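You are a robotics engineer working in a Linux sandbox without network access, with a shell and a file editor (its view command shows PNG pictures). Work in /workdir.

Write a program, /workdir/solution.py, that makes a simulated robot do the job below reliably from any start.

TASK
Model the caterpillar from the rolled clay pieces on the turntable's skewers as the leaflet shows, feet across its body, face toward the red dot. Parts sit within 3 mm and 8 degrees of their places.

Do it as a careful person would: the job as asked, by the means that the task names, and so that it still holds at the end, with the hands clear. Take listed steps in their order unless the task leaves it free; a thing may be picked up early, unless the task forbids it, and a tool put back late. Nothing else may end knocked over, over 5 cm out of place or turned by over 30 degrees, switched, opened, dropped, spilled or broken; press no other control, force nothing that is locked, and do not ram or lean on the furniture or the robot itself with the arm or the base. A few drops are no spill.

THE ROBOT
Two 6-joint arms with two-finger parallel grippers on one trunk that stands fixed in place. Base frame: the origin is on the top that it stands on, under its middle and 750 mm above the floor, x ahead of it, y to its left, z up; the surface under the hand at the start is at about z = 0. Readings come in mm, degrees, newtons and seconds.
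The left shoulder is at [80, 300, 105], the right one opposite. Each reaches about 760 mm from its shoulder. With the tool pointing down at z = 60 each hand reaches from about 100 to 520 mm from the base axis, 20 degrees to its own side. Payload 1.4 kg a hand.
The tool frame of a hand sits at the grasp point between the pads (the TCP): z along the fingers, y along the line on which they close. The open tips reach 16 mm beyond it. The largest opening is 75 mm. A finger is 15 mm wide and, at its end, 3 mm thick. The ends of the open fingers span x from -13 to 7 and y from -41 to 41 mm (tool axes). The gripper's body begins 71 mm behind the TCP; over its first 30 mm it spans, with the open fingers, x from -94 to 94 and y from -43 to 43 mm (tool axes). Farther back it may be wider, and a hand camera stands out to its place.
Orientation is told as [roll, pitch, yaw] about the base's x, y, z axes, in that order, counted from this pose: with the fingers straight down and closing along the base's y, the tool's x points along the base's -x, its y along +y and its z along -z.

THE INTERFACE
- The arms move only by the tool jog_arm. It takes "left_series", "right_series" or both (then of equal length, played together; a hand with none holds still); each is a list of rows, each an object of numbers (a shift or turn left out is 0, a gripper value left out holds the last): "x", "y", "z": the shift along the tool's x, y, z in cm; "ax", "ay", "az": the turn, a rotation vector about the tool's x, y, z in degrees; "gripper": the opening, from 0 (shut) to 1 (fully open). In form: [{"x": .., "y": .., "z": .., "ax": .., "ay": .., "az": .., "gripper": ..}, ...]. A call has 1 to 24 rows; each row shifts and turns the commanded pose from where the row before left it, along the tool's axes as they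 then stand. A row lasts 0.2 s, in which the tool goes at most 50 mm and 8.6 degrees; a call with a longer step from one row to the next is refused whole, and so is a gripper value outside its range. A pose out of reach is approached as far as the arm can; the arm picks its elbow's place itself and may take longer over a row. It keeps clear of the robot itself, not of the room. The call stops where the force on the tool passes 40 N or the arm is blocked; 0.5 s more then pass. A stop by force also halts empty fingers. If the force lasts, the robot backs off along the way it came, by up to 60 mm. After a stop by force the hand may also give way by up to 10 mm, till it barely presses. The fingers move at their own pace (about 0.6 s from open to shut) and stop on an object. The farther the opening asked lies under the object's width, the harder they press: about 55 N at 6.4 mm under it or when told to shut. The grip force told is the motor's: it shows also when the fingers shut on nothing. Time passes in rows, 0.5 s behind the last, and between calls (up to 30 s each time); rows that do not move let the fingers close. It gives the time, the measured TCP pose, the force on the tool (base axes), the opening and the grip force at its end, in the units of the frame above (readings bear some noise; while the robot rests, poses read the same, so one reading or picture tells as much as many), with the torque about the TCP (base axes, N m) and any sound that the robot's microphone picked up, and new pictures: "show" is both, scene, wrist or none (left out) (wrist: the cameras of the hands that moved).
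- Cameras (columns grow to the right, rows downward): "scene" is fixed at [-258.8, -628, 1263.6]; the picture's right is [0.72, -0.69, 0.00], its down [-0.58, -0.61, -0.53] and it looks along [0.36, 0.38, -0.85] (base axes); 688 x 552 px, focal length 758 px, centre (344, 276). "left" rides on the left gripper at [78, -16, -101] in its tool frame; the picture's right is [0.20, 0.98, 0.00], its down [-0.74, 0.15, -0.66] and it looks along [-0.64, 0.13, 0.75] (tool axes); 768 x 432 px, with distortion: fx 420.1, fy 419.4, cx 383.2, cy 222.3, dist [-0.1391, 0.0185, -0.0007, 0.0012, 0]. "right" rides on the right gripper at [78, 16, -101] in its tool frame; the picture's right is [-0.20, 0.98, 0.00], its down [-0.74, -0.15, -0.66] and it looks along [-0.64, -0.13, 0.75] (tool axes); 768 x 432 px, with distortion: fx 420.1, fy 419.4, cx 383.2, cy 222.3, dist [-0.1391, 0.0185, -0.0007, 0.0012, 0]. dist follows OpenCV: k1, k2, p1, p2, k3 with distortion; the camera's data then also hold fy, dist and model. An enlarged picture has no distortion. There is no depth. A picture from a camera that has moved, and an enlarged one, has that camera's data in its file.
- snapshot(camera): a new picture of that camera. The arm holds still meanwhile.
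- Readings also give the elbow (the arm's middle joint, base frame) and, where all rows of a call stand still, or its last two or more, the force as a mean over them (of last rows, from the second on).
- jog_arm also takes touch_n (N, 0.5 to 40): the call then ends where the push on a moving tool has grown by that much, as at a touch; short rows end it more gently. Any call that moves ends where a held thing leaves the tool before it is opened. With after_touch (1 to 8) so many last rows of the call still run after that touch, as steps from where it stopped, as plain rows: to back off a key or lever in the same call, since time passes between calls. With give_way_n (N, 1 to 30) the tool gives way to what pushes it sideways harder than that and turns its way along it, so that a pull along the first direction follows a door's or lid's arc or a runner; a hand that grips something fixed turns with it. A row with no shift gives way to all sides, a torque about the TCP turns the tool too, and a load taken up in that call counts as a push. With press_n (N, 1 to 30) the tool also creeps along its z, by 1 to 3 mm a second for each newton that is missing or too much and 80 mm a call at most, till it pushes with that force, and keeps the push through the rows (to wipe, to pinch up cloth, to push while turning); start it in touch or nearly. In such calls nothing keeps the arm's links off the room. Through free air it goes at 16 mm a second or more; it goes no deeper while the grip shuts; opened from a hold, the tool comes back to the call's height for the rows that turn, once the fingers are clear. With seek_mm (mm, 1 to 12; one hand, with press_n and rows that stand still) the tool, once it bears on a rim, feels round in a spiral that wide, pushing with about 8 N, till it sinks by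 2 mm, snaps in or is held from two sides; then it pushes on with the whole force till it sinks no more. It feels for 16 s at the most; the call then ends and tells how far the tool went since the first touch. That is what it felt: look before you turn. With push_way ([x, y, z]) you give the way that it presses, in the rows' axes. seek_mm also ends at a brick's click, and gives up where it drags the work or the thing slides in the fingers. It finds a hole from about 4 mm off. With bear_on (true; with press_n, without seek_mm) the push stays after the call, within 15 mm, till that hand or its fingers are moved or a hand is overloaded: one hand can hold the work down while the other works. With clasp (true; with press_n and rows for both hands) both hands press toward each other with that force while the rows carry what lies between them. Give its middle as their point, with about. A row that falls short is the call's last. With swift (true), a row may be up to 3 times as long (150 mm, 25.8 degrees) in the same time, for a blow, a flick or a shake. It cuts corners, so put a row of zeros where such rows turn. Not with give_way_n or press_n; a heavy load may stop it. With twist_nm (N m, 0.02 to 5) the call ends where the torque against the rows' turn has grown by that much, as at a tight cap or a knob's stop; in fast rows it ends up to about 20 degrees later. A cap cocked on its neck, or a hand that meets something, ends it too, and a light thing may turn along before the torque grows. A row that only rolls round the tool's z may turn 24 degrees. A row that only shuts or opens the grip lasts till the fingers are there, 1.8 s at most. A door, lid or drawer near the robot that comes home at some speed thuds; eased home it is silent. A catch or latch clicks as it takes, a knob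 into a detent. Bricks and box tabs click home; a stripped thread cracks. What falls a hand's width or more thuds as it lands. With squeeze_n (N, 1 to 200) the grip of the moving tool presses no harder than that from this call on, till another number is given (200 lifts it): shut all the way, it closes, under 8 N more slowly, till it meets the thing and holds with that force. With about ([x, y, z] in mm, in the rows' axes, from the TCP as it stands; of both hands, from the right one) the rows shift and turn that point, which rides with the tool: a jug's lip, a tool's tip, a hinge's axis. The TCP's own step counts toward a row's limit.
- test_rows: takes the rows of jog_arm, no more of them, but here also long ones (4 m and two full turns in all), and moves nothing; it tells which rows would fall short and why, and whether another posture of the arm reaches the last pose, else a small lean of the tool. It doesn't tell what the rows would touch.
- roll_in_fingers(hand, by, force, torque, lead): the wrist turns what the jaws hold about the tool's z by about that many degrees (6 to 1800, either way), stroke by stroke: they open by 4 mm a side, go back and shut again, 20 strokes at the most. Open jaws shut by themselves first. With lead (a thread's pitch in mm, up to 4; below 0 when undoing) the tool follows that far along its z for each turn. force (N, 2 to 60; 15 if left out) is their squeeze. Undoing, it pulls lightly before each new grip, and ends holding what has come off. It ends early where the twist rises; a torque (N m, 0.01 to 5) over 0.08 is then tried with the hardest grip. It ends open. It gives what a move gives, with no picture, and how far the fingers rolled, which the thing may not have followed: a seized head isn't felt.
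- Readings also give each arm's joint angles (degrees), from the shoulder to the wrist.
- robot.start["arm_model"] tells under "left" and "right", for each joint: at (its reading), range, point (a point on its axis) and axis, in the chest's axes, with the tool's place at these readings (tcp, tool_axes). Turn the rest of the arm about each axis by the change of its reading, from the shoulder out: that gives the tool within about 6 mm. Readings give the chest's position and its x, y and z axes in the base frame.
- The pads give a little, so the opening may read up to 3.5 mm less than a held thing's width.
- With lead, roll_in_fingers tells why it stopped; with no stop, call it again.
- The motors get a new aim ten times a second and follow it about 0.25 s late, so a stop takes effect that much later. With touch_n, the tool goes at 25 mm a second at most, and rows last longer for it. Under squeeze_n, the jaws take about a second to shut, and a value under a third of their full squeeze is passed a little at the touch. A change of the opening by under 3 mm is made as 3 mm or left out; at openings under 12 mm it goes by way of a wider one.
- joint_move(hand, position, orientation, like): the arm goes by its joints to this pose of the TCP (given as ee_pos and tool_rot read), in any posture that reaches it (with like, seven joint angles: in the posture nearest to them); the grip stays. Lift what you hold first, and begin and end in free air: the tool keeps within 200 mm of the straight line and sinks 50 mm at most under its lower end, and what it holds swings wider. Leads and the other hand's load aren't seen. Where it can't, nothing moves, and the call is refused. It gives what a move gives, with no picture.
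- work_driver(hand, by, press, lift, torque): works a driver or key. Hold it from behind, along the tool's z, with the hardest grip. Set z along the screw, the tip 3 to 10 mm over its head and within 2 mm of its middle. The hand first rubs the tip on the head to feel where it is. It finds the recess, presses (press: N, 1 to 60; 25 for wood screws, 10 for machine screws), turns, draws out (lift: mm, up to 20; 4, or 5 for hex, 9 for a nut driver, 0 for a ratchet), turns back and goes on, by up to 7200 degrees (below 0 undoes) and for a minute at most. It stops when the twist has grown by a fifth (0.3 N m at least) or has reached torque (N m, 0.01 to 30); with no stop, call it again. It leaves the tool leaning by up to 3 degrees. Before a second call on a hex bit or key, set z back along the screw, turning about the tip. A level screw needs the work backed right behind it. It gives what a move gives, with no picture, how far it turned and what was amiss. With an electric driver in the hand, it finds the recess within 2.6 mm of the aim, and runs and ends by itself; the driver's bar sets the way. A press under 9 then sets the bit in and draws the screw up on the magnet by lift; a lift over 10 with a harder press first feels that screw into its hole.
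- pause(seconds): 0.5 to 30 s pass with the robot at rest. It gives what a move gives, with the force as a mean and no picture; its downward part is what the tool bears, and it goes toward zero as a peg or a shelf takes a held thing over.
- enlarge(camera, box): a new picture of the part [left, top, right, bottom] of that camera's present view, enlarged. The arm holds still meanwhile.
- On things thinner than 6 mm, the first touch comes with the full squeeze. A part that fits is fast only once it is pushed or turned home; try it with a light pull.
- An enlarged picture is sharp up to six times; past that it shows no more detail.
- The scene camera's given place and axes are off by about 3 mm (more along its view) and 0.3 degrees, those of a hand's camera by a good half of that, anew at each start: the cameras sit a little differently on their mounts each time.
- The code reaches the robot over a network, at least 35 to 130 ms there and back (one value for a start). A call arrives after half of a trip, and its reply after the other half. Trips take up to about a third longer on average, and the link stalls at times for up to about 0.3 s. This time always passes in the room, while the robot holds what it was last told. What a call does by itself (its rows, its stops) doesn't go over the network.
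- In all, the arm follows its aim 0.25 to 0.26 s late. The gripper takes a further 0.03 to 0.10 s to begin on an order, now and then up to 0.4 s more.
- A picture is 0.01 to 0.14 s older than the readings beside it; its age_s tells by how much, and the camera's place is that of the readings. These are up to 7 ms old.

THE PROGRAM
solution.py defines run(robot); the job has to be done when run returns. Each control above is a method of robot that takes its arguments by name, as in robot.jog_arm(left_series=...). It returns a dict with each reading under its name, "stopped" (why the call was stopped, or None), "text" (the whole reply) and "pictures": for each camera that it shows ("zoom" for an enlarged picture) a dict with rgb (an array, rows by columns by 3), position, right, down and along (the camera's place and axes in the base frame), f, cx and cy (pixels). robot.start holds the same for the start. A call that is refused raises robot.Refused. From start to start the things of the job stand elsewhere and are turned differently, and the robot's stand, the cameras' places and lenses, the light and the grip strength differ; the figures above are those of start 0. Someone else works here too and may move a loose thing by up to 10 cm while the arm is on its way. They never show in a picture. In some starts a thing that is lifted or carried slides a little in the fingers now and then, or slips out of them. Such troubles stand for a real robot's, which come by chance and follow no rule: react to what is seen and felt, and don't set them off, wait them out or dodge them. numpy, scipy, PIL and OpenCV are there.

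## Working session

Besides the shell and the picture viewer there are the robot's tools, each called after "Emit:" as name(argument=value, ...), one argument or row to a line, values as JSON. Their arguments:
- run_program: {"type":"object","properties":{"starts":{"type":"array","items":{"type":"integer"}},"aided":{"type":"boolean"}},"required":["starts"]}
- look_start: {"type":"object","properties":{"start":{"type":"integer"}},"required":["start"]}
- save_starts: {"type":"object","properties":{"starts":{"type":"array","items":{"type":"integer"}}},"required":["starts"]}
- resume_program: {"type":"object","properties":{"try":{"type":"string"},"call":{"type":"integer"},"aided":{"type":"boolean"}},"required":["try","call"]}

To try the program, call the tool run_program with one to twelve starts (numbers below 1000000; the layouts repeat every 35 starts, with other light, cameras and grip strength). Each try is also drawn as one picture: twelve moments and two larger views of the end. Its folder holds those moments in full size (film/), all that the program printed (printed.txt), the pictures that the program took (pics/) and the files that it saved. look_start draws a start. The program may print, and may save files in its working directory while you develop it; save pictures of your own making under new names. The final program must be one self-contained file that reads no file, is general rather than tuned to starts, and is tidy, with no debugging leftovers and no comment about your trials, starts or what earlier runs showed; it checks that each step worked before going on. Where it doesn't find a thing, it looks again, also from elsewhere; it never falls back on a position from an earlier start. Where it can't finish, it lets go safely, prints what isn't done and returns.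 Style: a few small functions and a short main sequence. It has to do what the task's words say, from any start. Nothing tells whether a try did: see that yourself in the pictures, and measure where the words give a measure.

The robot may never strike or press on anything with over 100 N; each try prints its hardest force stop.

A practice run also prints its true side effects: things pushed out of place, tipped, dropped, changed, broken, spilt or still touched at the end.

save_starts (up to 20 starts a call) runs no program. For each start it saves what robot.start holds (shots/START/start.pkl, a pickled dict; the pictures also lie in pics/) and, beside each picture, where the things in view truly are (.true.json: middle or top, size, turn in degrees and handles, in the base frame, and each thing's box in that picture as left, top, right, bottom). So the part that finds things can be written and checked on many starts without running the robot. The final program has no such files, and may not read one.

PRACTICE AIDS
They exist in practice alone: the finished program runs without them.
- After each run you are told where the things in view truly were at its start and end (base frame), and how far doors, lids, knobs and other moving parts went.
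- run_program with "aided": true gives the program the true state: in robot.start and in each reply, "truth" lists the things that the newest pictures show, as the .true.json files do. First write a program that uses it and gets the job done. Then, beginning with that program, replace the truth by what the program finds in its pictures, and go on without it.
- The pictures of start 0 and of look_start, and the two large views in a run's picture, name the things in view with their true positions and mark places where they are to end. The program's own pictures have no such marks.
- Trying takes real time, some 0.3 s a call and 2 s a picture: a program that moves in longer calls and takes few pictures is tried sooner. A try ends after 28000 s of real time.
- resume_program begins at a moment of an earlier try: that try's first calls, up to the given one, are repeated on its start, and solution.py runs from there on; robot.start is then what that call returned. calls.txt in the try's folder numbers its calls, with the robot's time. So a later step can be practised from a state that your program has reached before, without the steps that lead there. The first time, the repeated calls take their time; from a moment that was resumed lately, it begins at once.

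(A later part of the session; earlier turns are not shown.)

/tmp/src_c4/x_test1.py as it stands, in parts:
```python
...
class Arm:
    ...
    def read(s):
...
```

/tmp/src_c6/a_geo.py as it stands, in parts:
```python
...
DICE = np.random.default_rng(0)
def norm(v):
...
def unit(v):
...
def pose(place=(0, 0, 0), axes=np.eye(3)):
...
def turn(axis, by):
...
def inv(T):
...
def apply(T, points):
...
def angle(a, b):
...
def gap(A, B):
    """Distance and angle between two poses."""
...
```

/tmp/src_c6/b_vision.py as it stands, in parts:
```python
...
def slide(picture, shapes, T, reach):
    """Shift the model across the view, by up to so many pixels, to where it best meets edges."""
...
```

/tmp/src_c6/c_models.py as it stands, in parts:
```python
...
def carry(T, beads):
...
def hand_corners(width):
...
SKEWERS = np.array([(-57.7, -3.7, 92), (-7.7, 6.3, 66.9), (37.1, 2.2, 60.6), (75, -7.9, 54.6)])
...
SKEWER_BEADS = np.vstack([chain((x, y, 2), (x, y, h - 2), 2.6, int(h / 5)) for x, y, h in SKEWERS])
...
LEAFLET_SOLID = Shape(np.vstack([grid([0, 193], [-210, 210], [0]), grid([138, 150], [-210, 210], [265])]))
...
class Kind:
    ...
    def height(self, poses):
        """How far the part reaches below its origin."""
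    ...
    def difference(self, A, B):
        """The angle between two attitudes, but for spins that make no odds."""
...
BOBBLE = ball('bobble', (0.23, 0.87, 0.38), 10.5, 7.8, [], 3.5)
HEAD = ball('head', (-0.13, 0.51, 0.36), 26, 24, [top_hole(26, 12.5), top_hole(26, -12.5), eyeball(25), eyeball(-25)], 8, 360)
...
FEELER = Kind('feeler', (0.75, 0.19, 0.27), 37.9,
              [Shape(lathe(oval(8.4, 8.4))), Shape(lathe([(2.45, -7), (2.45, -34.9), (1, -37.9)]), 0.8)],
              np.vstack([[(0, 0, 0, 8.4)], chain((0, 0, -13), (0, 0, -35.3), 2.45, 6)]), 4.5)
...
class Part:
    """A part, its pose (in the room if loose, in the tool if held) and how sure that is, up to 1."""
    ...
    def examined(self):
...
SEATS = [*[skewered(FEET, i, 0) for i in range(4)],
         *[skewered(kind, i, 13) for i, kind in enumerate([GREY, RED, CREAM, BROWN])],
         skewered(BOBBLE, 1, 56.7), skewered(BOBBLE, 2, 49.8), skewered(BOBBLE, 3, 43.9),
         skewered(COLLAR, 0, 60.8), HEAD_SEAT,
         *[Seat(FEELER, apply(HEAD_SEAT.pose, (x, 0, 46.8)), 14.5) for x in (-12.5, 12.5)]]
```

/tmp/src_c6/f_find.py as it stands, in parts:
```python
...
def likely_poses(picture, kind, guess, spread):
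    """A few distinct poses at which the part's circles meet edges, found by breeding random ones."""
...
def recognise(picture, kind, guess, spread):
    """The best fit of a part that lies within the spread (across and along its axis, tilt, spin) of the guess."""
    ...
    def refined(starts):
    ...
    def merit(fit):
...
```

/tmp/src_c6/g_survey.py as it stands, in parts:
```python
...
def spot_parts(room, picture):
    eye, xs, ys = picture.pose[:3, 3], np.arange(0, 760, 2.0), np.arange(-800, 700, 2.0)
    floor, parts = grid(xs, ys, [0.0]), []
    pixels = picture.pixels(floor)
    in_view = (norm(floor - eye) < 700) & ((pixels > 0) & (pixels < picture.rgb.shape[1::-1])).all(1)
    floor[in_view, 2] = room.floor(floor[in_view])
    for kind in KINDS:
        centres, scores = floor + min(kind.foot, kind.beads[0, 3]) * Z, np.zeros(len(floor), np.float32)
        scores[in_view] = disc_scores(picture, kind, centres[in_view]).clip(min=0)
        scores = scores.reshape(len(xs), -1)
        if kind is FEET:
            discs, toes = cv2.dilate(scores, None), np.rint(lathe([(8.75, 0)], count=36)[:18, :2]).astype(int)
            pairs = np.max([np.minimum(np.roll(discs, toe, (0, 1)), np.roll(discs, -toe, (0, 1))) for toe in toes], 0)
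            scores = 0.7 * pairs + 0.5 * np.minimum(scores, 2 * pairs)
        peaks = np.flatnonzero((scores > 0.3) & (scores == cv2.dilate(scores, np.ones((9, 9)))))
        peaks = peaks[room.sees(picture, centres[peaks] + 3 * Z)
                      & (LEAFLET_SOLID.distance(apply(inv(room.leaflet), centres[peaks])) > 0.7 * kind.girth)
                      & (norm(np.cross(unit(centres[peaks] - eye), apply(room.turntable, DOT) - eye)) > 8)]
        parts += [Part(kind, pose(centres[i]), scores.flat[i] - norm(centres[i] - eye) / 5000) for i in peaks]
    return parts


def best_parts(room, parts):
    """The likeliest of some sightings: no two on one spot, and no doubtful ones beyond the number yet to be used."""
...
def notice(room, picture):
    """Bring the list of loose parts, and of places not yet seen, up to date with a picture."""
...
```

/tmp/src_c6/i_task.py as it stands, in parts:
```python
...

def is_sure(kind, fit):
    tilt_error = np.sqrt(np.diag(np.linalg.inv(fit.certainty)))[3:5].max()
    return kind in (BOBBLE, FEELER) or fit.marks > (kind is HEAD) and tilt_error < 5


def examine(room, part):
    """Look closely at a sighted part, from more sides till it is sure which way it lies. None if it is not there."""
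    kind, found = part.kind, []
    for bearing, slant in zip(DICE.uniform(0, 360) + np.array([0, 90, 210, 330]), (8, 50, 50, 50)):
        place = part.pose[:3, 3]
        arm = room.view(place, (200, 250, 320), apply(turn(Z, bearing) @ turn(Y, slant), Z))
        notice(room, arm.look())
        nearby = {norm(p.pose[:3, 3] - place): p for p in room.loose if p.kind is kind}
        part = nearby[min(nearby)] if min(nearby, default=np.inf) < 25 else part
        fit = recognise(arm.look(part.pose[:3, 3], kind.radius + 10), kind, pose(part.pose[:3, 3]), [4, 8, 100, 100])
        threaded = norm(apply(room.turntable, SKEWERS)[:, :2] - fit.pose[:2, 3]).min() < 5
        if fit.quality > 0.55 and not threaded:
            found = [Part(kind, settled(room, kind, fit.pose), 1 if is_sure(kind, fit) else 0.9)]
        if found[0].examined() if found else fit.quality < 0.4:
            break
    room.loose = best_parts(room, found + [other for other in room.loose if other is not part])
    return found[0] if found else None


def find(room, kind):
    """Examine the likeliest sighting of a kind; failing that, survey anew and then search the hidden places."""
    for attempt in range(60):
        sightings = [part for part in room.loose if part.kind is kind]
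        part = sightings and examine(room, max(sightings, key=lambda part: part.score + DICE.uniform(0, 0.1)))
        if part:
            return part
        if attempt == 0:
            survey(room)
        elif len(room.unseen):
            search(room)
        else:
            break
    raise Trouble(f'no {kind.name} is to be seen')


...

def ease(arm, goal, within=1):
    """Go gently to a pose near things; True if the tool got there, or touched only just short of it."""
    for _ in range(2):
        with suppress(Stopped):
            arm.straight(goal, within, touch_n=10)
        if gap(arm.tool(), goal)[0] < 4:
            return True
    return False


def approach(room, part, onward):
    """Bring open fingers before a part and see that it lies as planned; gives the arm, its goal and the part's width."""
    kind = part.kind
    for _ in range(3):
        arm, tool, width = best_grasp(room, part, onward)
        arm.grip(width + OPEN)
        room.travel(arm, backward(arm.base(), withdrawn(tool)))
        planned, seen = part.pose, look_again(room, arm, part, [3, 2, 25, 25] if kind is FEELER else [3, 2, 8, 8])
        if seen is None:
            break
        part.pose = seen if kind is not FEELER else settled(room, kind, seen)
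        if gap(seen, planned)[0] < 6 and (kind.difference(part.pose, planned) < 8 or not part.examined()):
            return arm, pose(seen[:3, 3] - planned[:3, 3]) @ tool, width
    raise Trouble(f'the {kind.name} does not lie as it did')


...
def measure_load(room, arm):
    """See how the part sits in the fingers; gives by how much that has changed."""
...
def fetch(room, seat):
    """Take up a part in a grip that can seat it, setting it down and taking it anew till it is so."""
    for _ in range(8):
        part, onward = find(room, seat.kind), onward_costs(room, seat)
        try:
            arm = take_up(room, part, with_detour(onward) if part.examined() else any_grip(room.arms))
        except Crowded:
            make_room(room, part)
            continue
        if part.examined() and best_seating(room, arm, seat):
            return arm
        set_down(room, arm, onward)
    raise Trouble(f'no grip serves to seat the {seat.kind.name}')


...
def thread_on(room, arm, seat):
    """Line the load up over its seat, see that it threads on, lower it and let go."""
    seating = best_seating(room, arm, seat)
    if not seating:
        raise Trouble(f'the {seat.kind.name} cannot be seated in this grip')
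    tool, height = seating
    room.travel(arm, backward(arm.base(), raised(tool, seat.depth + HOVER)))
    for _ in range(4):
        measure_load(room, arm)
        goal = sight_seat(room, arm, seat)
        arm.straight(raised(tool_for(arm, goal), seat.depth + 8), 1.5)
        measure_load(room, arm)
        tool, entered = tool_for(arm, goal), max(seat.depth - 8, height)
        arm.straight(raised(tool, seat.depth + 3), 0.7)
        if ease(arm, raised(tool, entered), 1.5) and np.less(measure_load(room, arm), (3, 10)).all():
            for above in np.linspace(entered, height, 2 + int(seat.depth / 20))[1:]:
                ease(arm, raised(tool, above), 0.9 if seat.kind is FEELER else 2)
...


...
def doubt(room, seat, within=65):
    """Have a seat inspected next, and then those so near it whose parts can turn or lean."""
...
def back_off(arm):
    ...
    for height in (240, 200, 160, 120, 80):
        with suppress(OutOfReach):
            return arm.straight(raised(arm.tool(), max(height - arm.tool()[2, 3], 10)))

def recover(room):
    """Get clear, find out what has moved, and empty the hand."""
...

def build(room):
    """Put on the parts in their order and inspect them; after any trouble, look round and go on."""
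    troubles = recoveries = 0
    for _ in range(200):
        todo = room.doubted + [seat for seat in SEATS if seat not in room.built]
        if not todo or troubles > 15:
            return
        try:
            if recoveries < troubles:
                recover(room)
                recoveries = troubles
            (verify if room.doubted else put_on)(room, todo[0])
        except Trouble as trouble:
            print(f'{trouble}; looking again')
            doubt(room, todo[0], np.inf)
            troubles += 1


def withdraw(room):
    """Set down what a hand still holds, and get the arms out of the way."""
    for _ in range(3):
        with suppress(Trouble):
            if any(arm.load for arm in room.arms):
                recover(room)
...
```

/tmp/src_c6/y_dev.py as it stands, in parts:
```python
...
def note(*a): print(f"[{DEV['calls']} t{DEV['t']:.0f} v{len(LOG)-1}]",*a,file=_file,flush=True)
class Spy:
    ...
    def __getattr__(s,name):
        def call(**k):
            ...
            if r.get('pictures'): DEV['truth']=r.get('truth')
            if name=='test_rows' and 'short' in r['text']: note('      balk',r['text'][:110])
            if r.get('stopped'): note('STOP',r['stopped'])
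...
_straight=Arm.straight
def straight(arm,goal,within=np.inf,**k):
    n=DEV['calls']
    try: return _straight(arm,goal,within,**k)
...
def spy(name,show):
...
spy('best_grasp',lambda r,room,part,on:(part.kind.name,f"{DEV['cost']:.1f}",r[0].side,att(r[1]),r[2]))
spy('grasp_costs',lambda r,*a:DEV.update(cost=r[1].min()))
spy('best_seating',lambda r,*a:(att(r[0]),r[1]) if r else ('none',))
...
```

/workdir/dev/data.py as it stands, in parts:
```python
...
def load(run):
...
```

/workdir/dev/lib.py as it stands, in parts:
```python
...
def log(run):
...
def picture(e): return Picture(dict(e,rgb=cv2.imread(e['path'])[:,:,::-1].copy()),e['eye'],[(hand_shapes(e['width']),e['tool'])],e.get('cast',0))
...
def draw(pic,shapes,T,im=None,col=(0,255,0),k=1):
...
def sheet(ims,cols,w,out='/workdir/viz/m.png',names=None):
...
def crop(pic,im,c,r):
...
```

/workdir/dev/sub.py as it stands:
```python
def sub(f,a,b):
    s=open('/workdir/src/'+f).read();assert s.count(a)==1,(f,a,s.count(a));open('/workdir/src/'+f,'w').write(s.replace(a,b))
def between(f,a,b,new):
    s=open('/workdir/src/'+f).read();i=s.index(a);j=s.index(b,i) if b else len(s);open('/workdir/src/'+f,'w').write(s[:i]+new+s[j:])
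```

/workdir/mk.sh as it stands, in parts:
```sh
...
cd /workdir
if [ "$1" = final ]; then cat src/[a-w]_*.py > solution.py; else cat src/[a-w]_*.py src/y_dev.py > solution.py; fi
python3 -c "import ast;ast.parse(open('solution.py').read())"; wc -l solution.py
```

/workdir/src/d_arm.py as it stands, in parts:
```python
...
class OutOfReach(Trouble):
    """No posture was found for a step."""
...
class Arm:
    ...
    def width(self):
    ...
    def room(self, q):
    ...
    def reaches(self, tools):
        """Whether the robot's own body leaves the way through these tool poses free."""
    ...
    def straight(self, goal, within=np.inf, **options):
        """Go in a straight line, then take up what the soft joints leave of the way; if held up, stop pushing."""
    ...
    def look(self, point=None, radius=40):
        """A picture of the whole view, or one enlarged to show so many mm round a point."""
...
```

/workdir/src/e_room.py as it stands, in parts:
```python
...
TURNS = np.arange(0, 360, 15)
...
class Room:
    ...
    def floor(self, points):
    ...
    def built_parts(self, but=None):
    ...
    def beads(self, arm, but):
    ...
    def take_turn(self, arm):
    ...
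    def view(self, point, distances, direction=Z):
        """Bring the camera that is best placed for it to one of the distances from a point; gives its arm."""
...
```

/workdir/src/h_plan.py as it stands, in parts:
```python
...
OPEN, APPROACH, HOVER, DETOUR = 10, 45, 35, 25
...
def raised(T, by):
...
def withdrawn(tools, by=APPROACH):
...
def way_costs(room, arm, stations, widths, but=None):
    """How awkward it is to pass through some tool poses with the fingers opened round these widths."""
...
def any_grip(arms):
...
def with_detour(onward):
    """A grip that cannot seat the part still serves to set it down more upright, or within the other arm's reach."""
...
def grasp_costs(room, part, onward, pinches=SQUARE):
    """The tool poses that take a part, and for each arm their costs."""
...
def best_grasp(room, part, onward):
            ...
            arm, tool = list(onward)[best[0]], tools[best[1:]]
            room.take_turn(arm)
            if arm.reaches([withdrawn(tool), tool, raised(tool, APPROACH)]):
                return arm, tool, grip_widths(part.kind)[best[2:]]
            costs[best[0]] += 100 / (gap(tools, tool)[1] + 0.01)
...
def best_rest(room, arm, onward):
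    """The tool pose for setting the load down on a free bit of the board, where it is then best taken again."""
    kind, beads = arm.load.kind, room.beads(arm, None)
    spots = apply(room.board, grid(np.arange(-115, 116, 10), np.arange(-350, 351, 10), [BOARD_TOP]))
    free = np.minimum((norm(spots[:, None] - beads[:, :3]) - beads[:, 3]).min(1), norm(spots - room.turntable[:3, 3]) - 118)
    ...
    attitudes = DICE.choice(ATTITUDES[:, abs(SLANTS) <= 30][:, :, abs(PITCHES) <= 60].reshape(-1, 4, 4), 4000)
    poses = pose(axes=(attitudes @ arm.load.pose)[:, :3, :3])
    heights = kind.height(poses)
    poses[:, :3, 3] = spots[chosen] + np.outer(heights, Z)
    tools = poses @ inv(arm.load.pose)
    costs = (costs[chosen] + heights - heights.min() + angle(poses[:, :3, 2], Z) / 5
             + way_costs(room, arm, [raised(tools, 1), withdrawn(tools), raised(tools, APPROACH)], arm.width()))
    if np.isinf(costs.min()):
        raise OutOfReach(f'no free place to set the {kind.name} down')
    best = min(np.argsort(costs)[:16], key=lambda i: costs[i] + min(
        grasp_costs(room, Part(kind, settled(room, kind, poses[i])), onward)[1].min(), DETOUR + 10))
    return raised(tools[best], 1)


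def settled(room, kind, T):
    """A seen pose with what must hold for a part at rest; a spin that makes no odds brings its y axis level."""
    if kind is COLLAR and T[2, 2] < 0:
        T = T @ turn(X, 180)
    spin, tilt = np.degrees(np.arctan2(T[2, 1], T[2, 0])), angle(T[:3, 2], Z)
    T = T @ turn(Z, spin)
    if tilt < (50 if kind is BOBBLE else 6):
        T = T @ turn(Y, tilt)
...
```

```bash
cd /workdir && cat > /tmp/e1.py <<'E'
exec(open('/workdir/dev/sub.py').read())
between('f_find.py',"    def merit(fit):",None,'''    def merit(fit):
        turned = kind.difference(fit.pose, guess)
        return fit.score - 2 * (turned / spread[5]) ** 2 - 4 * (kind is BOBBLE and turned > 15)

    best = max(refined(likely_poses(picture, kind, guess, spread)[:3 if known else 8]), key=merit)
    rivals = [pose(best.pose[:3, 3], guess[:3, :3]), slide(picture, kind.shapes, guess, 2 * reaches[0]), guess, best.pose]
    if kind is FEELER:
        sideways = unit(np.cross(Z, apply(inv(best.pose), picture.pose[:3, 3])))
        rivals += [best.pose @ turn(sideways, by) for by in (-14, -6, 6, 14)]
    if kind is BOBBLE and not known:  # a flat that is seen edge on shows only in the outline
        rivals += list(pose(best.pose[:3, 3], picture.pose[:3, :3]) @ turn(Z, TURNS) @ turn(Y, 80))
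    if not known:
        rivals += [best.pose @ turn(Y, by) for by in (90, 180, 270)] + [best.pose @ turn(Z, 180)]
    return max([best] + refined(rivals), key=merit)
''')
E
python3 /tmp/e1.py; cat > /tmp/p5.py <<'E'
exec(open('/workdir/dev/lib.py').read())
ims=[];names=[]
for run in ('019_start37','019_start4','019_start7','019_start12'):
    L=log(run)
    for i,e in enumerate(L):
        if e['tag'] in('examine','approach') and e['fits'] and e['fits'][-1][0]=='bobble' and e['fits'][-1][4]>.5:
            T=e['fits'][-1][3];t=min([t for t in e['truth'] if 'bobble' in t['name']],key=lambda t:norm(t['centre']-T[:3,3]))
            if t['tilt']>130 and i%3: continue
            pic=picture(e);t0=time.time();fit=recognise(pic,BOBBLE,pose(T[:3,3]+[1,-1,1]),[4,8,100,100])
            v=pic.pose[:3,3]-T[:3,3]
            s=f"{run[9:]} v{i} slant {angle(v,Z):.0f} true {t['tilt']} fit {angle(fit.pose[:3,2],Z):.0f} q{fit.quality:.2f} m{fit.marks}";print(s,round(time.time()-t0,1))
            if 20<t['tilt']<130 or abs(t['tilt']-angle(fit.pose[:3,2],Z))>20: ims.append(crop(pic,draw(pic,BOBBLE.shapes,fit.pose),T[:3,3],17));names.append(s)
sheet(ims[:24],6,310,names=names[:24])
E
python3 /tmp/p5.py
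```

```text
37 v153 slant 8 true 180 fit 179 q0.98 m2 0.6
37 v161 slant 7 true 75 fit 3 q0.90 m0 0.5
37 v162 slant 36 true 75 fit 2 q1.00 m0 0.6
37 v175 slant 13 true 0 fit 1 q1.00 m0 0.5
37 v176 slant 35 true 0 fit 1 q1.00 m0 0.6
37 v198 slant 86 true 141 fit 28 q1.00 m0 0.6
37 v215 slant 7 true 0 fit 1 q1.00 m0 0.6
37 v216 slant 26 true 0 fit 2 q1.00 m0 0.6
37 v225 slant 6 true 141 fit 141 q0.99 m2 0.6
37 v229 slant 8 true 53 fit 0 q1.00 m0 0.6
37 v230 slant 34 true 53 fit 52 q1.00 m0 0.6
37 v294 slant 9 true 141 fit 141 q0.97 m2 0.6
37 v298 slant 7 true 53 fit 1 q1.00 m0 0.6
37 v299 slant 25 true 53 fit 1 q1.00 m0 0.6
37 v319 slant 26 true 97 fit 97 q1.00 m0 0.6
37 v334 slant 12 true 97 fit 99 q0.83 m0 0.6
37 v350 slant 18 true 97 fit 95 q1.00 m0 0.6
37 v365 slant 13 true 97 fit 98 q0.83 m0 0.6
37 v381 slant 25 true 97 fit 97 q1.00 m0 0.5
37 v396 slant 12 true 97 fit 100 q1.00 m0 0.5
37 v412 slant 18 true 97 fit 96 q1.00 m0 0.6
37 v428 slant 18 true 97 fit 95 q1.00 m0 0.5
37 v444 slant 18 true 97 fit 96 q1.00 m0 0.6
37 v459 slant 12 true 97 fit 99 q1.00 m0 0.6
37 v475 slant 18 true 97 fit 95 q1.00 m0 0.6
4 v165 slant 16 true 180 fit 179 q1.00 m2 0.6
4 v168 slant 8 true 164 fit 163 q1.00 m2 0.5
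4 v176 slant 14 true 75 fit 7 q0.94 m0 0.5
4 v177 slant 28 true 75 fit 93 q1.00 m0 0.6
4 v180 slant 7 true 75 fit 72 q1.00 m0 0.5
4 v181 slant 29 true 75 fit 1 q1.00 m0 0.6
4 v190 slant 5 true 0 fit 1 q1.00 m0 0.6
4 v191 slant 26 true 0 fit 1 q1.00 m0 0.5
4 v200 slant 8 true 0 fit 2 q1.00 m0 0.6
4 v201 slant 44 true 0 fit 1 q1.00 m0 0.5
4 v222 slant 5 true 141 fit 141 q0.95 m2 0.6
4 v261 slant 9 true 141 fit 142 q0.97 m2 0.6
4 v265 slant 8 true 53 fit 1 q1.00 m0 0.5
4 v266 slant 26 true 53 fit 1 q1.00 m0 0.5
4 v291 slant 5 true 93 fit 92 q1.00 m0 0.5
4 v292 slant 43 true 93 fit 94 q0.85 m0 0.6
4 v311 slant 5 true 97 fit 98 q1.00 m0 0.5
4 v312 slant 45 true 97 fit 1 q0.47 m0 0.5
4 v332 slant 12 true 97 fit 96 q1.00 m0 0.5
4 v348 slant 14 true 97 fit 96 q1.00 m0 0.5
4 v363 slant 12 true 97 fit 96 q1.00 m0 0.5
4 v379 slant 12 true 97 fit 96 q1.00 m0 0.6
4 v395 slant 13 true 97 fit 96 q1.00 m0 0.5
4 v411 slant 13 true 97 fit 96 q1.00 m0 0.5
4 v426 slant 15 true 97 fit 97 q1.00 m0 0.5
4 v442 slant 13 true 97 fit 96 q1.00 m0 0.5
4 v457 slant 13 true 97 fit 96 q1.00 m0 0.6
4 v473 slant 12 true 97 fit 97 q1.00 m0 0.6
4 v489 slant 13 true 97 fit 96 q1.00 m0 0.6
4 v505 slant 13 true 97 fit 96 q1.00 m0 0.6
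4 v520 slant 16 true 97 fit 98 q1.00 m0 0.6
7 v123 slant 7 true 0 fit 1 q1.00 m0 0.6
7 v127 slant 8 true 0 fit 3 q1.00 m0 0.6
7 v128 slant 54 true 0 fit 0 q1.00 m0 0.6
7 v137 slant 11 true 0 fit 1 q1.00 m0 0.6
7 v138 slant 35 true 0 fit 1 q1.00 m0 0.6
7 v147 slant 6 true 0 fit 3 q1.00 m0 0.6
7 v148 slant 36 true 0 fit 2 q0.86 m0 0.6
12 v148 slant 8 true 0 fit 2 q1.00 m0 0.6
12 v149 slant 65 true 0 fit 3 q1.00 m0 0.6
12 v158 slant 7 true 0 fit 2 q1.00 m0 0.6
12 v159 slant 55 true 0 fit 1 q1.00 m0 0.6
12 v168 slant 7 true 0 fit 1 q1.00 m0 0.6
12 v169 slant 25 true 0 fit 3 q1.00 m0 0.6
```

View /workdir/viz/m.png

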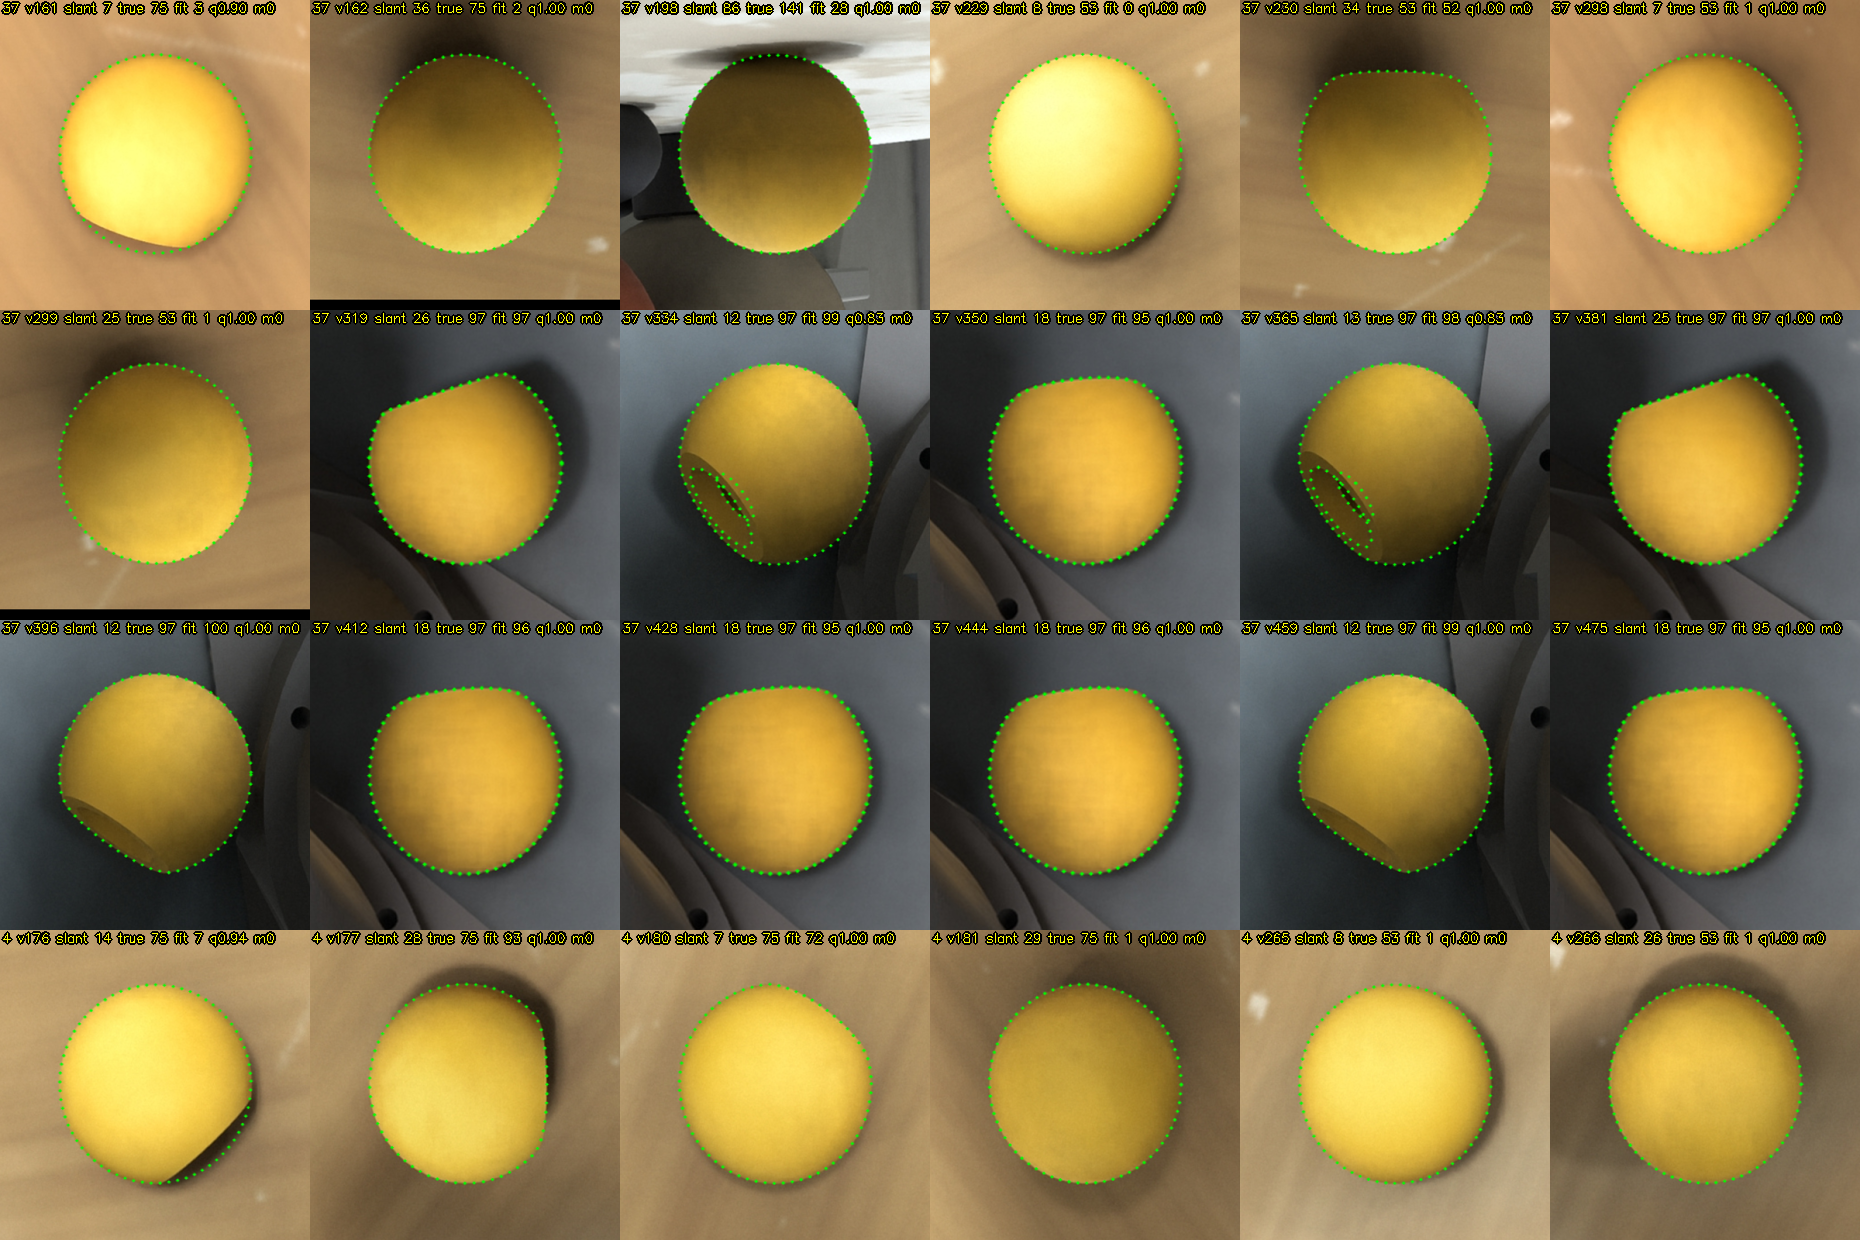

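```bash
cd /workdir && cat > /tmp/e1.py <<'E'
exec(open('/workdir/dev/sub.py').read())
sub('f_find.py',"- 4 * (kind is BOBBLE","- 3 * (kind is BOBBLE")
sub('h_plan.py',"if tilt < (50 if kind is BOBBLE else 6):","if tilt < 6:")
between('i_task.py','def is_sure','def find(','''def is_sure(kind, fit):
    tilt_error = np.sqrt(np.diag(np.linalg.inv(fit.certainty)))[3:5].max()
    return kind is FEELER or fit.marks > (kind is HEAD) and tilt_error < 5


def examine(room, part):
    """Look closely at a sighted part, from more sides till it is sure which way it lies. None if it is not there."""
    kind, found = part.kind, []
    for bearing, slant in zip(DICE.uniform(0, 360) + np.array([0, 90, 210, 330]), (8, 55, 55, 55)):
        place = part.pose[:3, 3]
        arm = room.view(place, (200, 250, 320), apply(turn(Z, bearing) @ turn(Y, slant), Z))
        notice(room, arm.look())
        nearby = {norm(p.pose[:3, 3] - place): p for p in room.loose if p.kind is kind}
        part = nearby[min(nearby)] if min(nearby, default=np.inf) < 25 else part
        fit = recognise(arm.look(part.pose[:3, 3], kind.radius + 10), kind, pose(part.pose[:3, 3]), [4, 8, 100, 100])
        threaded = norm(apply(room.turntable, SKEWERS)[:, :2] - fit.pose[:2, 3]).min() < 5
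        if fit.quality > 0.55 and not threaded:
            found.append(Part(kind, settled(room, kind, fit.pose), 1 if is_sure(kind, fit) else 0.9))
        if found[-1].examined() if found else fit.quality < 0.4:
            break
    if kind is BOBBLE and len(found) > 2 and all(angle(p.pose[:3, 2], Z) < 15 for p in found):
        found = [Part(kind, pose(found[0].pose[:3, 3]))]  # its flat shows from no side, so it stands on it
    found = sorted(found, key=lambda p: (-p.score, p.pose[2, 2]))[:1]
    room.loose = best_parts(room, found + [other for other in room.loose if other is not part])
    return found[0] if found else None


''')
between('i_task.py','def ease(','def approach(','''def ease(arm, goal, within=1):
    """Go gently to a pose near things; True if the tool got there, or touched only just short of it."""
    with suppress(Stopped):
        arm.straight(goal, within, touch_n=10)
    return gap(arm.tool(), goal)[0] < 4


''')
sub('i_task.py',"with_detour(onward) if part.examined() else any_grip(room.arms))","with_detour(onward))")
sub('i_task.py',"""    for _ in range(4):
        measure_load(room, arm)
        goal""","""    for _ in range(1 if seat.kind is BOBBLE else 4):  # a bobble may turn in the fingers unseen
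        measure_load(room, arm)
        goal""")
sub('i_task.py',"""        with suppress(OutOfReach):
            return arm.straight(raised(arm.tool(), max(""","""        with suppress(Trouble):
            return arm.straight(raised(arm.tool(), max(""")
between('h_plan.py',"    poses = pose(axes=(attitudes","def settled",'''    poses = pose(axes=(attitudes @ arm.load.pose)[:, :3, :3])
    tips = carry(poses @ inv(arm.load.pose), hand_corners(arm.width() + OPEN)[:12])
    heights, tilts = np.maximum(kind.height(poses), -tips[..., 2].min(1)), angle(poses[:, :3, 2], Z)
    poses[:, :3, 3] = spots[chosen] + np.outer(heights + 0.7, Z)
    tools = poses @ inv(arm.load.pose)
    topples = (kind is BOBBLE) & (abs(tilts - 43) < 10)
    costs = (costs[chosen] + 2 * heights - kind.height(poses) + tilts / 5 + 8 * topples
             + way_costs(room, arm, [tools, withdrawn(tools), raised(tools, APPROACH)], arm.width()))
    costs = {i: costs[i] + min(grasp_costs(room, Part(kind, settled(room, kind, poses[i])), onward)[1].min(), DETOUR + 10)
             for i in np.argsort(costs)[:20] if np.isfinite(costs[i])}
    for tool in tools[sorted(costs, key=costs.get)]:
        if arm.reaches([raised(tool, APPROACH), tool, withdrawn(tool)]):
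            return tool
    raise OutOfReach(f'no free place to set the {kind.name} down')


''')
sub('h_plan.py',"    kind, beads = arm.load.kind, room.beads(arm, None)\n","    room.take_turn(arm)\n    kind, beads = arm.load.kind, room.beads(arm, None)\n")
E
python3 /tmp/e1.py; grep -n "feet" runs/019_start19/dev.txt | grep "survey" | head -3 | cut -c1-330;  grep -n "feet" runs/019_start19/dev.txt | grep "examine" | grep "q0\.[0-4]" | cut -c1-130 | head -24
```

```text
3:[75 t127 v29] survey 15 bobbl 0.73 [ 168 -250] colla 0.68 [ 424 -182] feele 0.66 [ 432 -334] bobbl 0.66 [ 202 -300] feele 0.66 [ 398 -380] feet 0.65 [360 196] bobbl 0.64 [ 436 -238] cream 0.63 [292 282] head 0.63 [ 490 -320] red b 0.55 [446 294] grey  0.50 [258 406] feet 0.43 [368 380] brown 0.35 [444 350] feet 0.27 [208 382] 
80:[241 t335 v75] survey 12 bobbl 0.73 [ 168 -250] colla 0.67 [ 424 -182] bobbl 0.65 [ 204 -300] bobbl 0.65 [ 436 -238] feele 0.65 [ 400 -380] feele 0.64 [ 432 -334] head 0.62 [ 490 -320] cream 0.59 [292 282] grey  0.59 [260 402] red b 0.56 [448 294] brown 0.37 [444 352] feet 0.30 [364 -42]
109:[335 t507 v122] survey 12 bobbl 0.74 [ 166 -248] colla 0.67 [ 426 -182] feele 0.66 [ 400 -380] bobbl 0.66 [ 436 -238] bobbl 0.66 [ 202 -300] feele 0.65 [ 434 -334] head 0.64 [ 490 -320] cream 0.61 [292 282] grey  0.56 [260 402] red b 0.54 [446 294] brown 0.40 [444 350] feet 0.34 [402 -40]
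81:[244 t346 v77]    examine feet q0.28 m0 at [367.  -46.1  49.4] tilt 29 moved [ 3.  -4.1 -3.1] 29.4 true [372.0, -52.0, 53.0] 0 
83:[249 t354 v80]    examine feet q0.29 m0 at [396.1 -34.3  46.5] tilt 17 moved [-3.9  5.7 -6. ] 26.2 true [372.0, -52.0, 53.0] 0 
85:[254 t360 v83]    examine feet q0.27 m0 at [400.8 -47.   49.4] tilt 1 moved [-3.2 -5.  -3.1] 2.7 true [372.0, -52.0, 53.0] 0 89
87:[259 t367 v86]    examine feet q0.23 m0 at [408.2 -49.4  46.5] tilt 86 moved [ 2.2 -5.4 -6. ] 86.5 true [372.0, -52.0, 53.0] 0 
91:[271 t396 v91]    examine feet q0.22 m0 at [395.7 -39.3  63.1] tilt 80 moved [-8.3  2.7 10.6] 79.7 true [372.0, -52.0, 53.0] 0 
93:[276 t402 v94]    examine feet q0.30 m0 at [396.6 -34.5  44.2] tilt 28 moved [-3.4  7.5 -8.3] 36.3 true [372.0, -52.0, 53.0] 0 
96:[285 t427 v98]    examine feet q0.21 m0 at [392.4 -46.6  56. ] tilt 67 moved [-11.6  -2.6   3.5] 66.9 true [372.0, -52.0, 53.0]
99:[292 t437 v102]    examine feet q0.30 m0 at [367.3 -47.4  47.4] tilt 18 moved [ 1.3 -7.4 -5.1] 17.6 true [372.0, -52.0, 53.0] 0
101:[297 t443 v105]    examine feet q0.31 m0 at [390.4 -46.4  50.6] tilt 65 moved [-9.6 -6.4 -1.9] 64.5 true [372.0, -52.0, 53.0] 
122:[351 t535 v132]    examine feet q0.29 m0 at [398.2 -35.2  44.7] tilt 26 moved [-3.8  4.8 -7.8] 28.0 true [372.0, -52.0, 53.0] 
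124:[377 t579 v145]    examine feet q0.17 m0 at [397.7 -36.9  53.1] tilt 99 moved [-4.3  3.1  0.6] 99.5 true [372.0, -52.0, 53.0] 
126:[382 t587 v148]    examine feet q0.23 m0 at [393.3 -45.6  59. ] tilt 113 moved [-10.7  -3.6   6.5] 113.0 true [372.0, -52.0, 5
128:[387 t596 v151]    examine feet q0.23 m0 at [369.7 -47.9  50.2] tilt 76 moved [ 3.7 -5.9 -2.3] 75.9 true [372.0, -52.0, 53.0] 
130:[392 t603 v154]    examine feet q0.23 m0 at [397.4 -34.9  47. ] tilt 114 moved [-6.6  7.1 -5.5] 113.7 true [372.0, -52.0, 53.0
132:[397 t611 v157]    examine feet q0.19 m0 at [398.3 -37.9  55.1] tilt 74 moved [-1.7  4.1  2.6] 74.0 true [372.0, -52.0, 53.0] 
134:[402 t617 v160]    examine feet q0.29 m0 at [365.  -46.8  49.2] tilt 13 moved [ 3.  -4.8 -3.3] 14.5 true [372.0, -52.0, 53.0] 
154:[452 t695 v186]    examine feet q0.28 m0 at [397.2 -35.   44.5] tilt 23 moved [-4.8  5.  -8. ] 30.5 true [372.0, -52.0, 53.0] 
156:[479 t738 v199]    examine feet q0.23 m0 at [394.  -34.4  51. ] tilt 73 moved [-6.   5.6 -1.5] 73.0 true [372.0, -52.0, 53.0] 
158:[484 t746 v202]    examine feet q0.30 m0 at [362.5 -46.6  52.1] tilt 1 moved [-1.5 -4.6 -0.4] 1.1 true [372.0, -52.0, 53.0] 0 
161:[491 t757 v206]    examine feet q0.30 m0 at [393.  -46.9  52.8] tilt 21 moved [-11.   -4.9   0.3] 22.8 true [372.0, -52.0, 53.
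163:[496 t765 v209]    examine feet q0.21 m0 at [372.5 -37.7  59.1] tilt 79 moved [6.5 2.3 6.6] 78.6 true [372.0, -52.0, 53.0] 0 8
165:[501 t772 v212]    examine feet q0.22 m0 at [397.2 -32.9  61.8] tilt 65 moved [-6.8  7.1  9.3] 65.3 true [372.0, -52.0, 53.0] 
167:[506 t782 v215]    examine feet q0.25 m0 at [372.8 -37.   71.2] tilt 82 moved [ 6.8  3.  18.7] 82.2 true [372.0, -52.0, 53.0] 
186:[554 t854 v240]    examine feet q0.19 m0 at [394.4 -48.5  50. ] tilt 81 moved [-7.6 -6.5 -2.5] 80.8 true [372.0, -52.0, 53.0] 
```

```bash
cd /workdir && cat > /tmp/e1.py <<'E'
exec(open('/workdir/dev/sub.py').read())
sub('g_survey.py',"""    floor[in_view, 2] = room.floor(floor[in_view])
""","""    floor[in_view, 2] = room.floor(floor[in_view])
    model = np.vstack([carry(room.turntable, SKEWER_BEADS)] + [part.beads() for part in room.built_parts()])
""")
sub('g_survey.py',"""                      & (LEAFLET_SOLID""","""                      & (norm(centres[peaks, None] - model[:, :3]) > model[:, 3] + 0.6 * kind.beads[0, 3]).all(1)
                      & (LEAFLET_SOLID""")
between('i_task.py','def build(room)','def withdraw(','''def build(room):
    """Put on the parts in their order and inspect them; after any trouble, look round and go on."""
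    troubles, upset = [], False
    for _ in range(300):
        todo = room.doubted + [seat for seat in SEATS if seat not in room.built]
        if not todo or troubles.count(len(room.built)) > 9:
            return
        try:
            if upset:
                recover(room)
            upset = False
            (verify if room.doubted else put_on)(room, todo[0])
        except Trouble as trouble:
            print(f'{trouble}; looking again')
            doubt(room, todo[0], np.inf)
            troubles.append(len(room.built))
            upset = True


''')
sub('y_dev.py',"def straight(arm,goal,within=np.inf,**k):","def straight(arm,goal,within=np.inf,**k):\n    global straight_")
sub('y_dev.py',"\n    global straight_","")
sub('y_dev.py',"spy('grasp_costs',lambda r,*a:DEV.update(cost=r[1].min()))","spy('grasp_costs',lambda r,*a:DEV.update(cost=r[1].min()) or (('MAKESHIFT',r[1].min()) if len(r[0])>1 else None))")
sub('y_dev.py',"if name=='test_rows' and 'short' in r['text']: note('      balk',r['text'][:110])","if name=='test_rows' and 'short' in r['text'] and DEV.get('balk')!=DEV['calls']: DEV['balk']=DEV['calls'];note('      balk',r['text'][:110])")
E
python3 /tmp/e1.py; ./mk.sh
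```

```text
1632 solution.py
```

Emit:
run_program(
  starts=[37,4,7,19],
  aided=true,
)

```text
start 37: the program ran to its end; ended at 2475 s after 1764 calls; force stops 0; side effects: none; picture: runs/020_start37/film.png
truly, at the start (base frame, mm): modelling turntable middle [326.0, -106.0, 74.0], turned -90.0 degrees; pair of clay feet middle [117.0, 39.0, 7.0], turned 154.0 degrees; grey clay ball middle [156.0, 133.0, 34.0], turned 179.0 degrees; pair of clay feet middle [281.0, 396.0, 7.0], turned -16.0 degrees; red clay ball middle [414.0, 205.0, 32.0], turned 4.0 degrees; yellow clay bobble middle [112.0, -196.0, 9.0], turned 151.0 degrees; pair of clay feet middle [319.0, 196.0, 17.0], turned 97.0 degrees; cream clay ball middle [371.0, 120.0, 29.0], turned -38.0 degrees; yellow clay bobble middle [399.0, -449.0, 19.0], turned -104.0 degrees; pair of clay feet middle [204.0, 126.0, 17.0], turned 37.0 degrees; brown clay ball middle [331.0, 385.0, 17.0], turned -20.0 degrees; blue clay collar middle [316.0, -243.0, 16.0], turned -156.0 degrees; green clay head middle [293.0, -483.0, 35.0], turned 97.0 degrees; red clay feeler middle [274.0, -361.0, 16.0], turned 120.0 degrees; red clay feeler middle [201.0, -306.0, 16.0], turned 112.0 degrees; caterpillar ware board middle [306.0, -106.0, 12.0], turned -90.0 degrees
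truly, at the end (base frame, mm): modelling turntable middle [326.0, -106.0, 74.0], turned -90.0 degrees; pair of clay feet middle [317.0, -181.0, 53.0], turned 89.0 degrees; grey clay ball middle [322.0, -48.0, 83.0], turned 160.0 degrees; pair of clay feet middle [327.0, -143.0, 53.0], turned -90.0 degrees; red clay ball middle [331.0, -98.0, 81.0], turned -41.0 degrees; yellow clay bobble middle [332.0, -98.0, 112.0], turned 98.0 degrees; pair of clay feet middle [322.0, -48.0, 53.0], turned 90.0 degrees; cream clay ball middle [327.0, -144.0, 78.0], turned 27.0 degrees; yellow clay bobble middle [327.0, -143.0, 105.0], turned 60.0 degrees; pair of clay feet middle [332.0, -98.0, 53.0], turned 91.0 degrees; brown clay ball middle [318.0, -181.0, 74.0], turned -132.0 degrees; yellow clay bobble middle [318.0, -181.0, 99.0], turned -56.0 degrees; blue clay collar middle [322.0, -48.0, 112.0], turned 131.0 degrees; green clay head middle [322.0, -48.0, 143.0], turned -92.0 degrees; red clay feeler middle [321.0, -59.0, 174.0], turned 51.0 degrees; red clay feeler middle [322.0, -37.0, 174.0], turned 0.0 degrees
the feet does not lie as it did; looking again
the fingers missed the feet; looking again
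the fingers missed the feet; looking again
the fingers missed the brown ball; looking again
the fingers missed the bobble; looking again
the fingers missed the bobble; looking again
the feeler has slipped; looking again
The caterpillar is done.
built 15 t 2475.2 calls 1676 pics 558

start 4: the program ran to its end; ended at 2255 s after 1517 calls; force stops 0; side effects: none; picture: runs/020_start4/film.png
truly, at the start (base frame, mm): modelling turntable middle [372.0, -39.0, 74.0], turned -90.0 degrees; grey clay ball middle [480.0, 333.0, 34.0], turned -129.0 degrees; pair of clay feet middle [199.0, 208.0, 17.0], turned -69.0 degrees; red clay ball middle [355.0, 351.0, 32.0], turned 154.0 degrees; yellow clay bobble middle [164.0, -318.0, 9.0], turned 137.0 degrees; pair of clay feet middle [309.0, 122.0, 17.0], turned -113.0 degrees; cream clay ball middle [383.0, 183.0, 29.0], turned 158.0 degrees; yellow clay bobble middle [287.0, -280.0, 19.0], turned 59.0 degrees; pair of clay feet middle [220.0, 354.0, 17.0], turned 115.0 degrees; brown clay ball middle [371.0, 292.0, 25.0], turned -45.0 degrees; yellow clay bobble middle [227.0, -405.0, 19.0], turned -177.0 degrees; blue clay collar middle [300.0, -436.0, 16.0], turned 153.0 degrees; green clay head middle [431.0, -289.0, 35.0], turned 147.0 degrees; red clay feeler middle [185.0, -142.0, 23.0], turned 155.0 degrees; red clay feeler middle [242.0, -306.0, 16.0], turned -92.0 degrees; caterpillar ware board middle [352.0, -39.0, 12.0], turned -90.0 degrees
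truly, at the end (base frame, mm): modelling turntable middle [372.0, -39.0, 74.0], turned -90.0 degrees; pair of clay feet middle [364.0, -114.0, 53.0], turned -90.0 degrees; grey clay ball middle [369.0, 20.0, 83.0], turned 157.0 degrees; pair of clay feet middle [374.0, -76.0, 53.0], turned -90.0 degrees; red clay ball middle [378.0, -30.0, 81.0], turned 28.0 degrees; yellow clay bobble middle [364.0, -114.0, 99.0], turned 54.0 degrees; pair of clay feet middle [367.0, 19.0, 53.0], turned -92.0 degrees; cream clay ball middle [374.0, -75.0, 78.0], turned -17.0 degrees; yellow clay bobble middle [378.0, -30.0, 112.0], turned 177.0 degrees; pair of clay feet middle [378.0, -31.0, 53.0], turned 91.0 degrees; brown clay ball middle [364.0, -113.0, 74.0], turned -176.0 degrees; yellow clay bobble middle [374.0, -76.0, 105.0], turned -45.0 degrees; blue clay collar middle [368.0, 20.0, 112.0], turned -138.0 degrees; green clay head middle [368.0, 19.0, 143.0], turned -92.0 degrees; red clay feeler middle [367.0, 8.0, 174.0], turned 131.0 degrees; red clay feeler middle [369.0, 33.0, 174.0], turned 15.0 degrees
the cream ball does not lie as it did; looking again
the feeler does not lie as it did; looking again
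The caterpillar is done.
built 15 t 2255.3 calls 1464 pics 490

start 7: the program ran to its end; ended at 1273 s after 924 calls; force stops 0; side effects: none; picture: runs/020_start7/film.png
truly, at the start (base frame, mm): modelling turntable middle [376.0, -56.0, 74.0], turned -90.0 degrees; pair of clay feet middle [319.0, 293.0, 17.0], turned -43.0 degrees; grey clay ball middle [237.0, 245.0, 34.0], turned -65.0 degrees; pair of clay feet middle [421.0, 298.0, 17.0], turned 122.0 degrees; red clay ball middle [294.0, 161.0, 32.0], turned 175.0 degrees; yellow clay bobble middle [182.0, -217.0, 9.0], turned 141.0 degrees; pair of clay feet middle [199.0, 135.0, 17.0], turned -7.0 degrees; cream clay ball middle [553.0, 257.0, 19.0], turned 76.0 degrees; yellow clay bobble middle [377.0, -354.0, 19.0], turned 121.0 degrees; pair of clay feet middle [255.0, 335.0, 17.0], turned 31.0 degrees; brown clay ball middle [463.0, 172.0, 25.0], turned 176.0 degrees; yellow clay bobble middle [300.0, -476.0, 9.0], turned 90.0 degrees; blue clay collar middle [299.0, -398.0, 16.0], turned -1.0 degrees; green clay head middle [435.0, -310.0, 35.0], turned -73.0 degrees; red clay feeler middle [254.0, -270.0, 16.0], turned -142.0 degrees; red clay feeler middle [186.0, -169.0, 6.0], turned -9.0 degrees
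truly, at the end (base frame, mm): modelling turntable middle [376.0, -56.0, 74.0], turned -90.0 degrees; pair of clay feet middle [378.0, -92.0, 53.0], turned -90.0 degrees; grey clay ball middle [372.0, 2.0, 83.0], turned -108.0 degrees; pair of clay feet middle [371.0, 2.0, 53.0], turned 94.0 degrees; red clay ball middle [382.0, -48.0, 81.0], turned 125.0 degrees; yellow clay bobble middle [378.0, -93.0, 105.0], turned 140.0 degrees; pair of clay feet middle [368.0, -131.0, 53.0], turned -90.0 degrees; cream clay ball middle [378.0, -93.0, 78.0], turned 21.0 degrees; yellow clay bobble middle [367.0, -131.0, 99.0], turned 158.0 degrees; pair of clay feet middle [382.0, -47.0, 53.0], turned 91.0 degrees; brown clay ball middle [367.0, -131.0, 74.0], turned -147.0 degrees; yellow clay bobble middle [382.0, -48.0, 112.0], turned 151.0 degrees; blue clay collar middle [371.0, 2.0, 112.0], turned 4.0 degrees; green clay head middle [372.0, 2.0, 143.0], turned -91.0 degrees; red clay feeler middle [371.0, 16.0, 174.0], turned -111.0 degrees; red clay feeler middle [372.0, -10.0, 174.0], turned -94.0 degrees
the fingers missed the brown ball; looking again
the fingers missed the feeler; looking again
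the fingers missed the feeler; looking again
The caterpillar is done.
built 15 t 1272.8 calls 903 pics 294

start 19: the program ran to its end; ended at 1831 s after 1284 calls; force stops 0; side effects: none; picture: runs/020_start19/film.png
truly, at the start (base frame, mm): modelling turntable middle [371.0, -15.0, 74.0], turned -90.0 degrees; pair of clay feet middle [350.0, 208.0, 17.0], turned -125.0 degrees; pair of clay feet middle [357.0, 394.0, 13.0], turned -43.0 degrees; red clay ball middle [439.0, 306.0, 32.0], turned -11.0 degrees; yellow clay bobble middle [427.0, -227.0, 19.0], turned 9.0 degrees; pair of clay feet middle [640.0, 230.0, 7.0], turned 70.0 degrees; cream clay ball middle [283.0, 295.0, 29.0], turned 106.0 degrees; yellow clay bobble middle [195.0, -289.0, 19.0], turned -46.0 degrees; pair of clay feet middle [188.0, 401.0, 12.0], turned -151.0 degrees; brown clay ball middle [436.0, 362.0, 25.0], turned -2.0 degrees; yellow clay bobble middle [157.0, -238.0, 9.0], turned -116.0 degrees; blue clay collar middle [416.0, -172.0, 16.0], turned -85.0 degrees; green clay head middle [480.0, -310.0, 35.0], turned -112.0 degrees; red clay feeler middle [405.0, -367.0, 16.0], turned 73.0 degrees; red clay feeler middle [410.0, -324.0, 16.0], turned -92.0 degrees; caterpillar ware board middle [351.0, -15.0, 12.0], turned -90.0 degrees
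truly, at the end (base frame, mm): modelling turntable middle [371.0, -15.0, 74.0], turned -90.0 degrees; pair of clay feet middle [368.0, 42.0, 53.0], turned -90.0 degrees; grey clay ball middle [367.0, 43.0, 83.0], turned -49.0 degrees; pair of clay feet middle [377.0, -8.0, 53.0], turned -89.0 degrees; red clay ball middle [377.0, -7.0, 81.0], turned -40.0 degrees; yellow clay bobble middle [373.0, -53.0, 105.0], turned 129.0 degrees; pair of clay feet middle [362.0, -91.0, 53.0], turned 89.0 degrees; cream clay ball middle [372.0, -52.0, 78.0], turned 41.0 degrees; yellow clay bobble middle [376.0, -7.0, 112.0], turned 72.0 degrees; pair of clay feet middle [372.0, -52.0, 53.0], turned 89.0 degrees; brown clay ball middle [362.0, -90.0, 74.0], turned -116.0 degrees; yellow clay bobble middle [362.0, -91.0, 99.0], turned -16.0 degrees; blue clay collar middle [367.0, 43.0, 112.0], turned -118.0 degrees; green clay head middle [368.0, 43.0, 143.0], turned -89.0 degrees; red clay feeler middle [368.0, 32.0, 174.0], turned -142.0 degrees; red clay feeler middle [367.0, 57.0, 174.0], turned 178.0 degrees
the fingers missed the bobble; looking again
the left arm falls short; looking again
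the feeler cannot be seated in this grip; looking again
The caterpillar is done.
built 15 t 1830.8 calls 1242 pics 399
```

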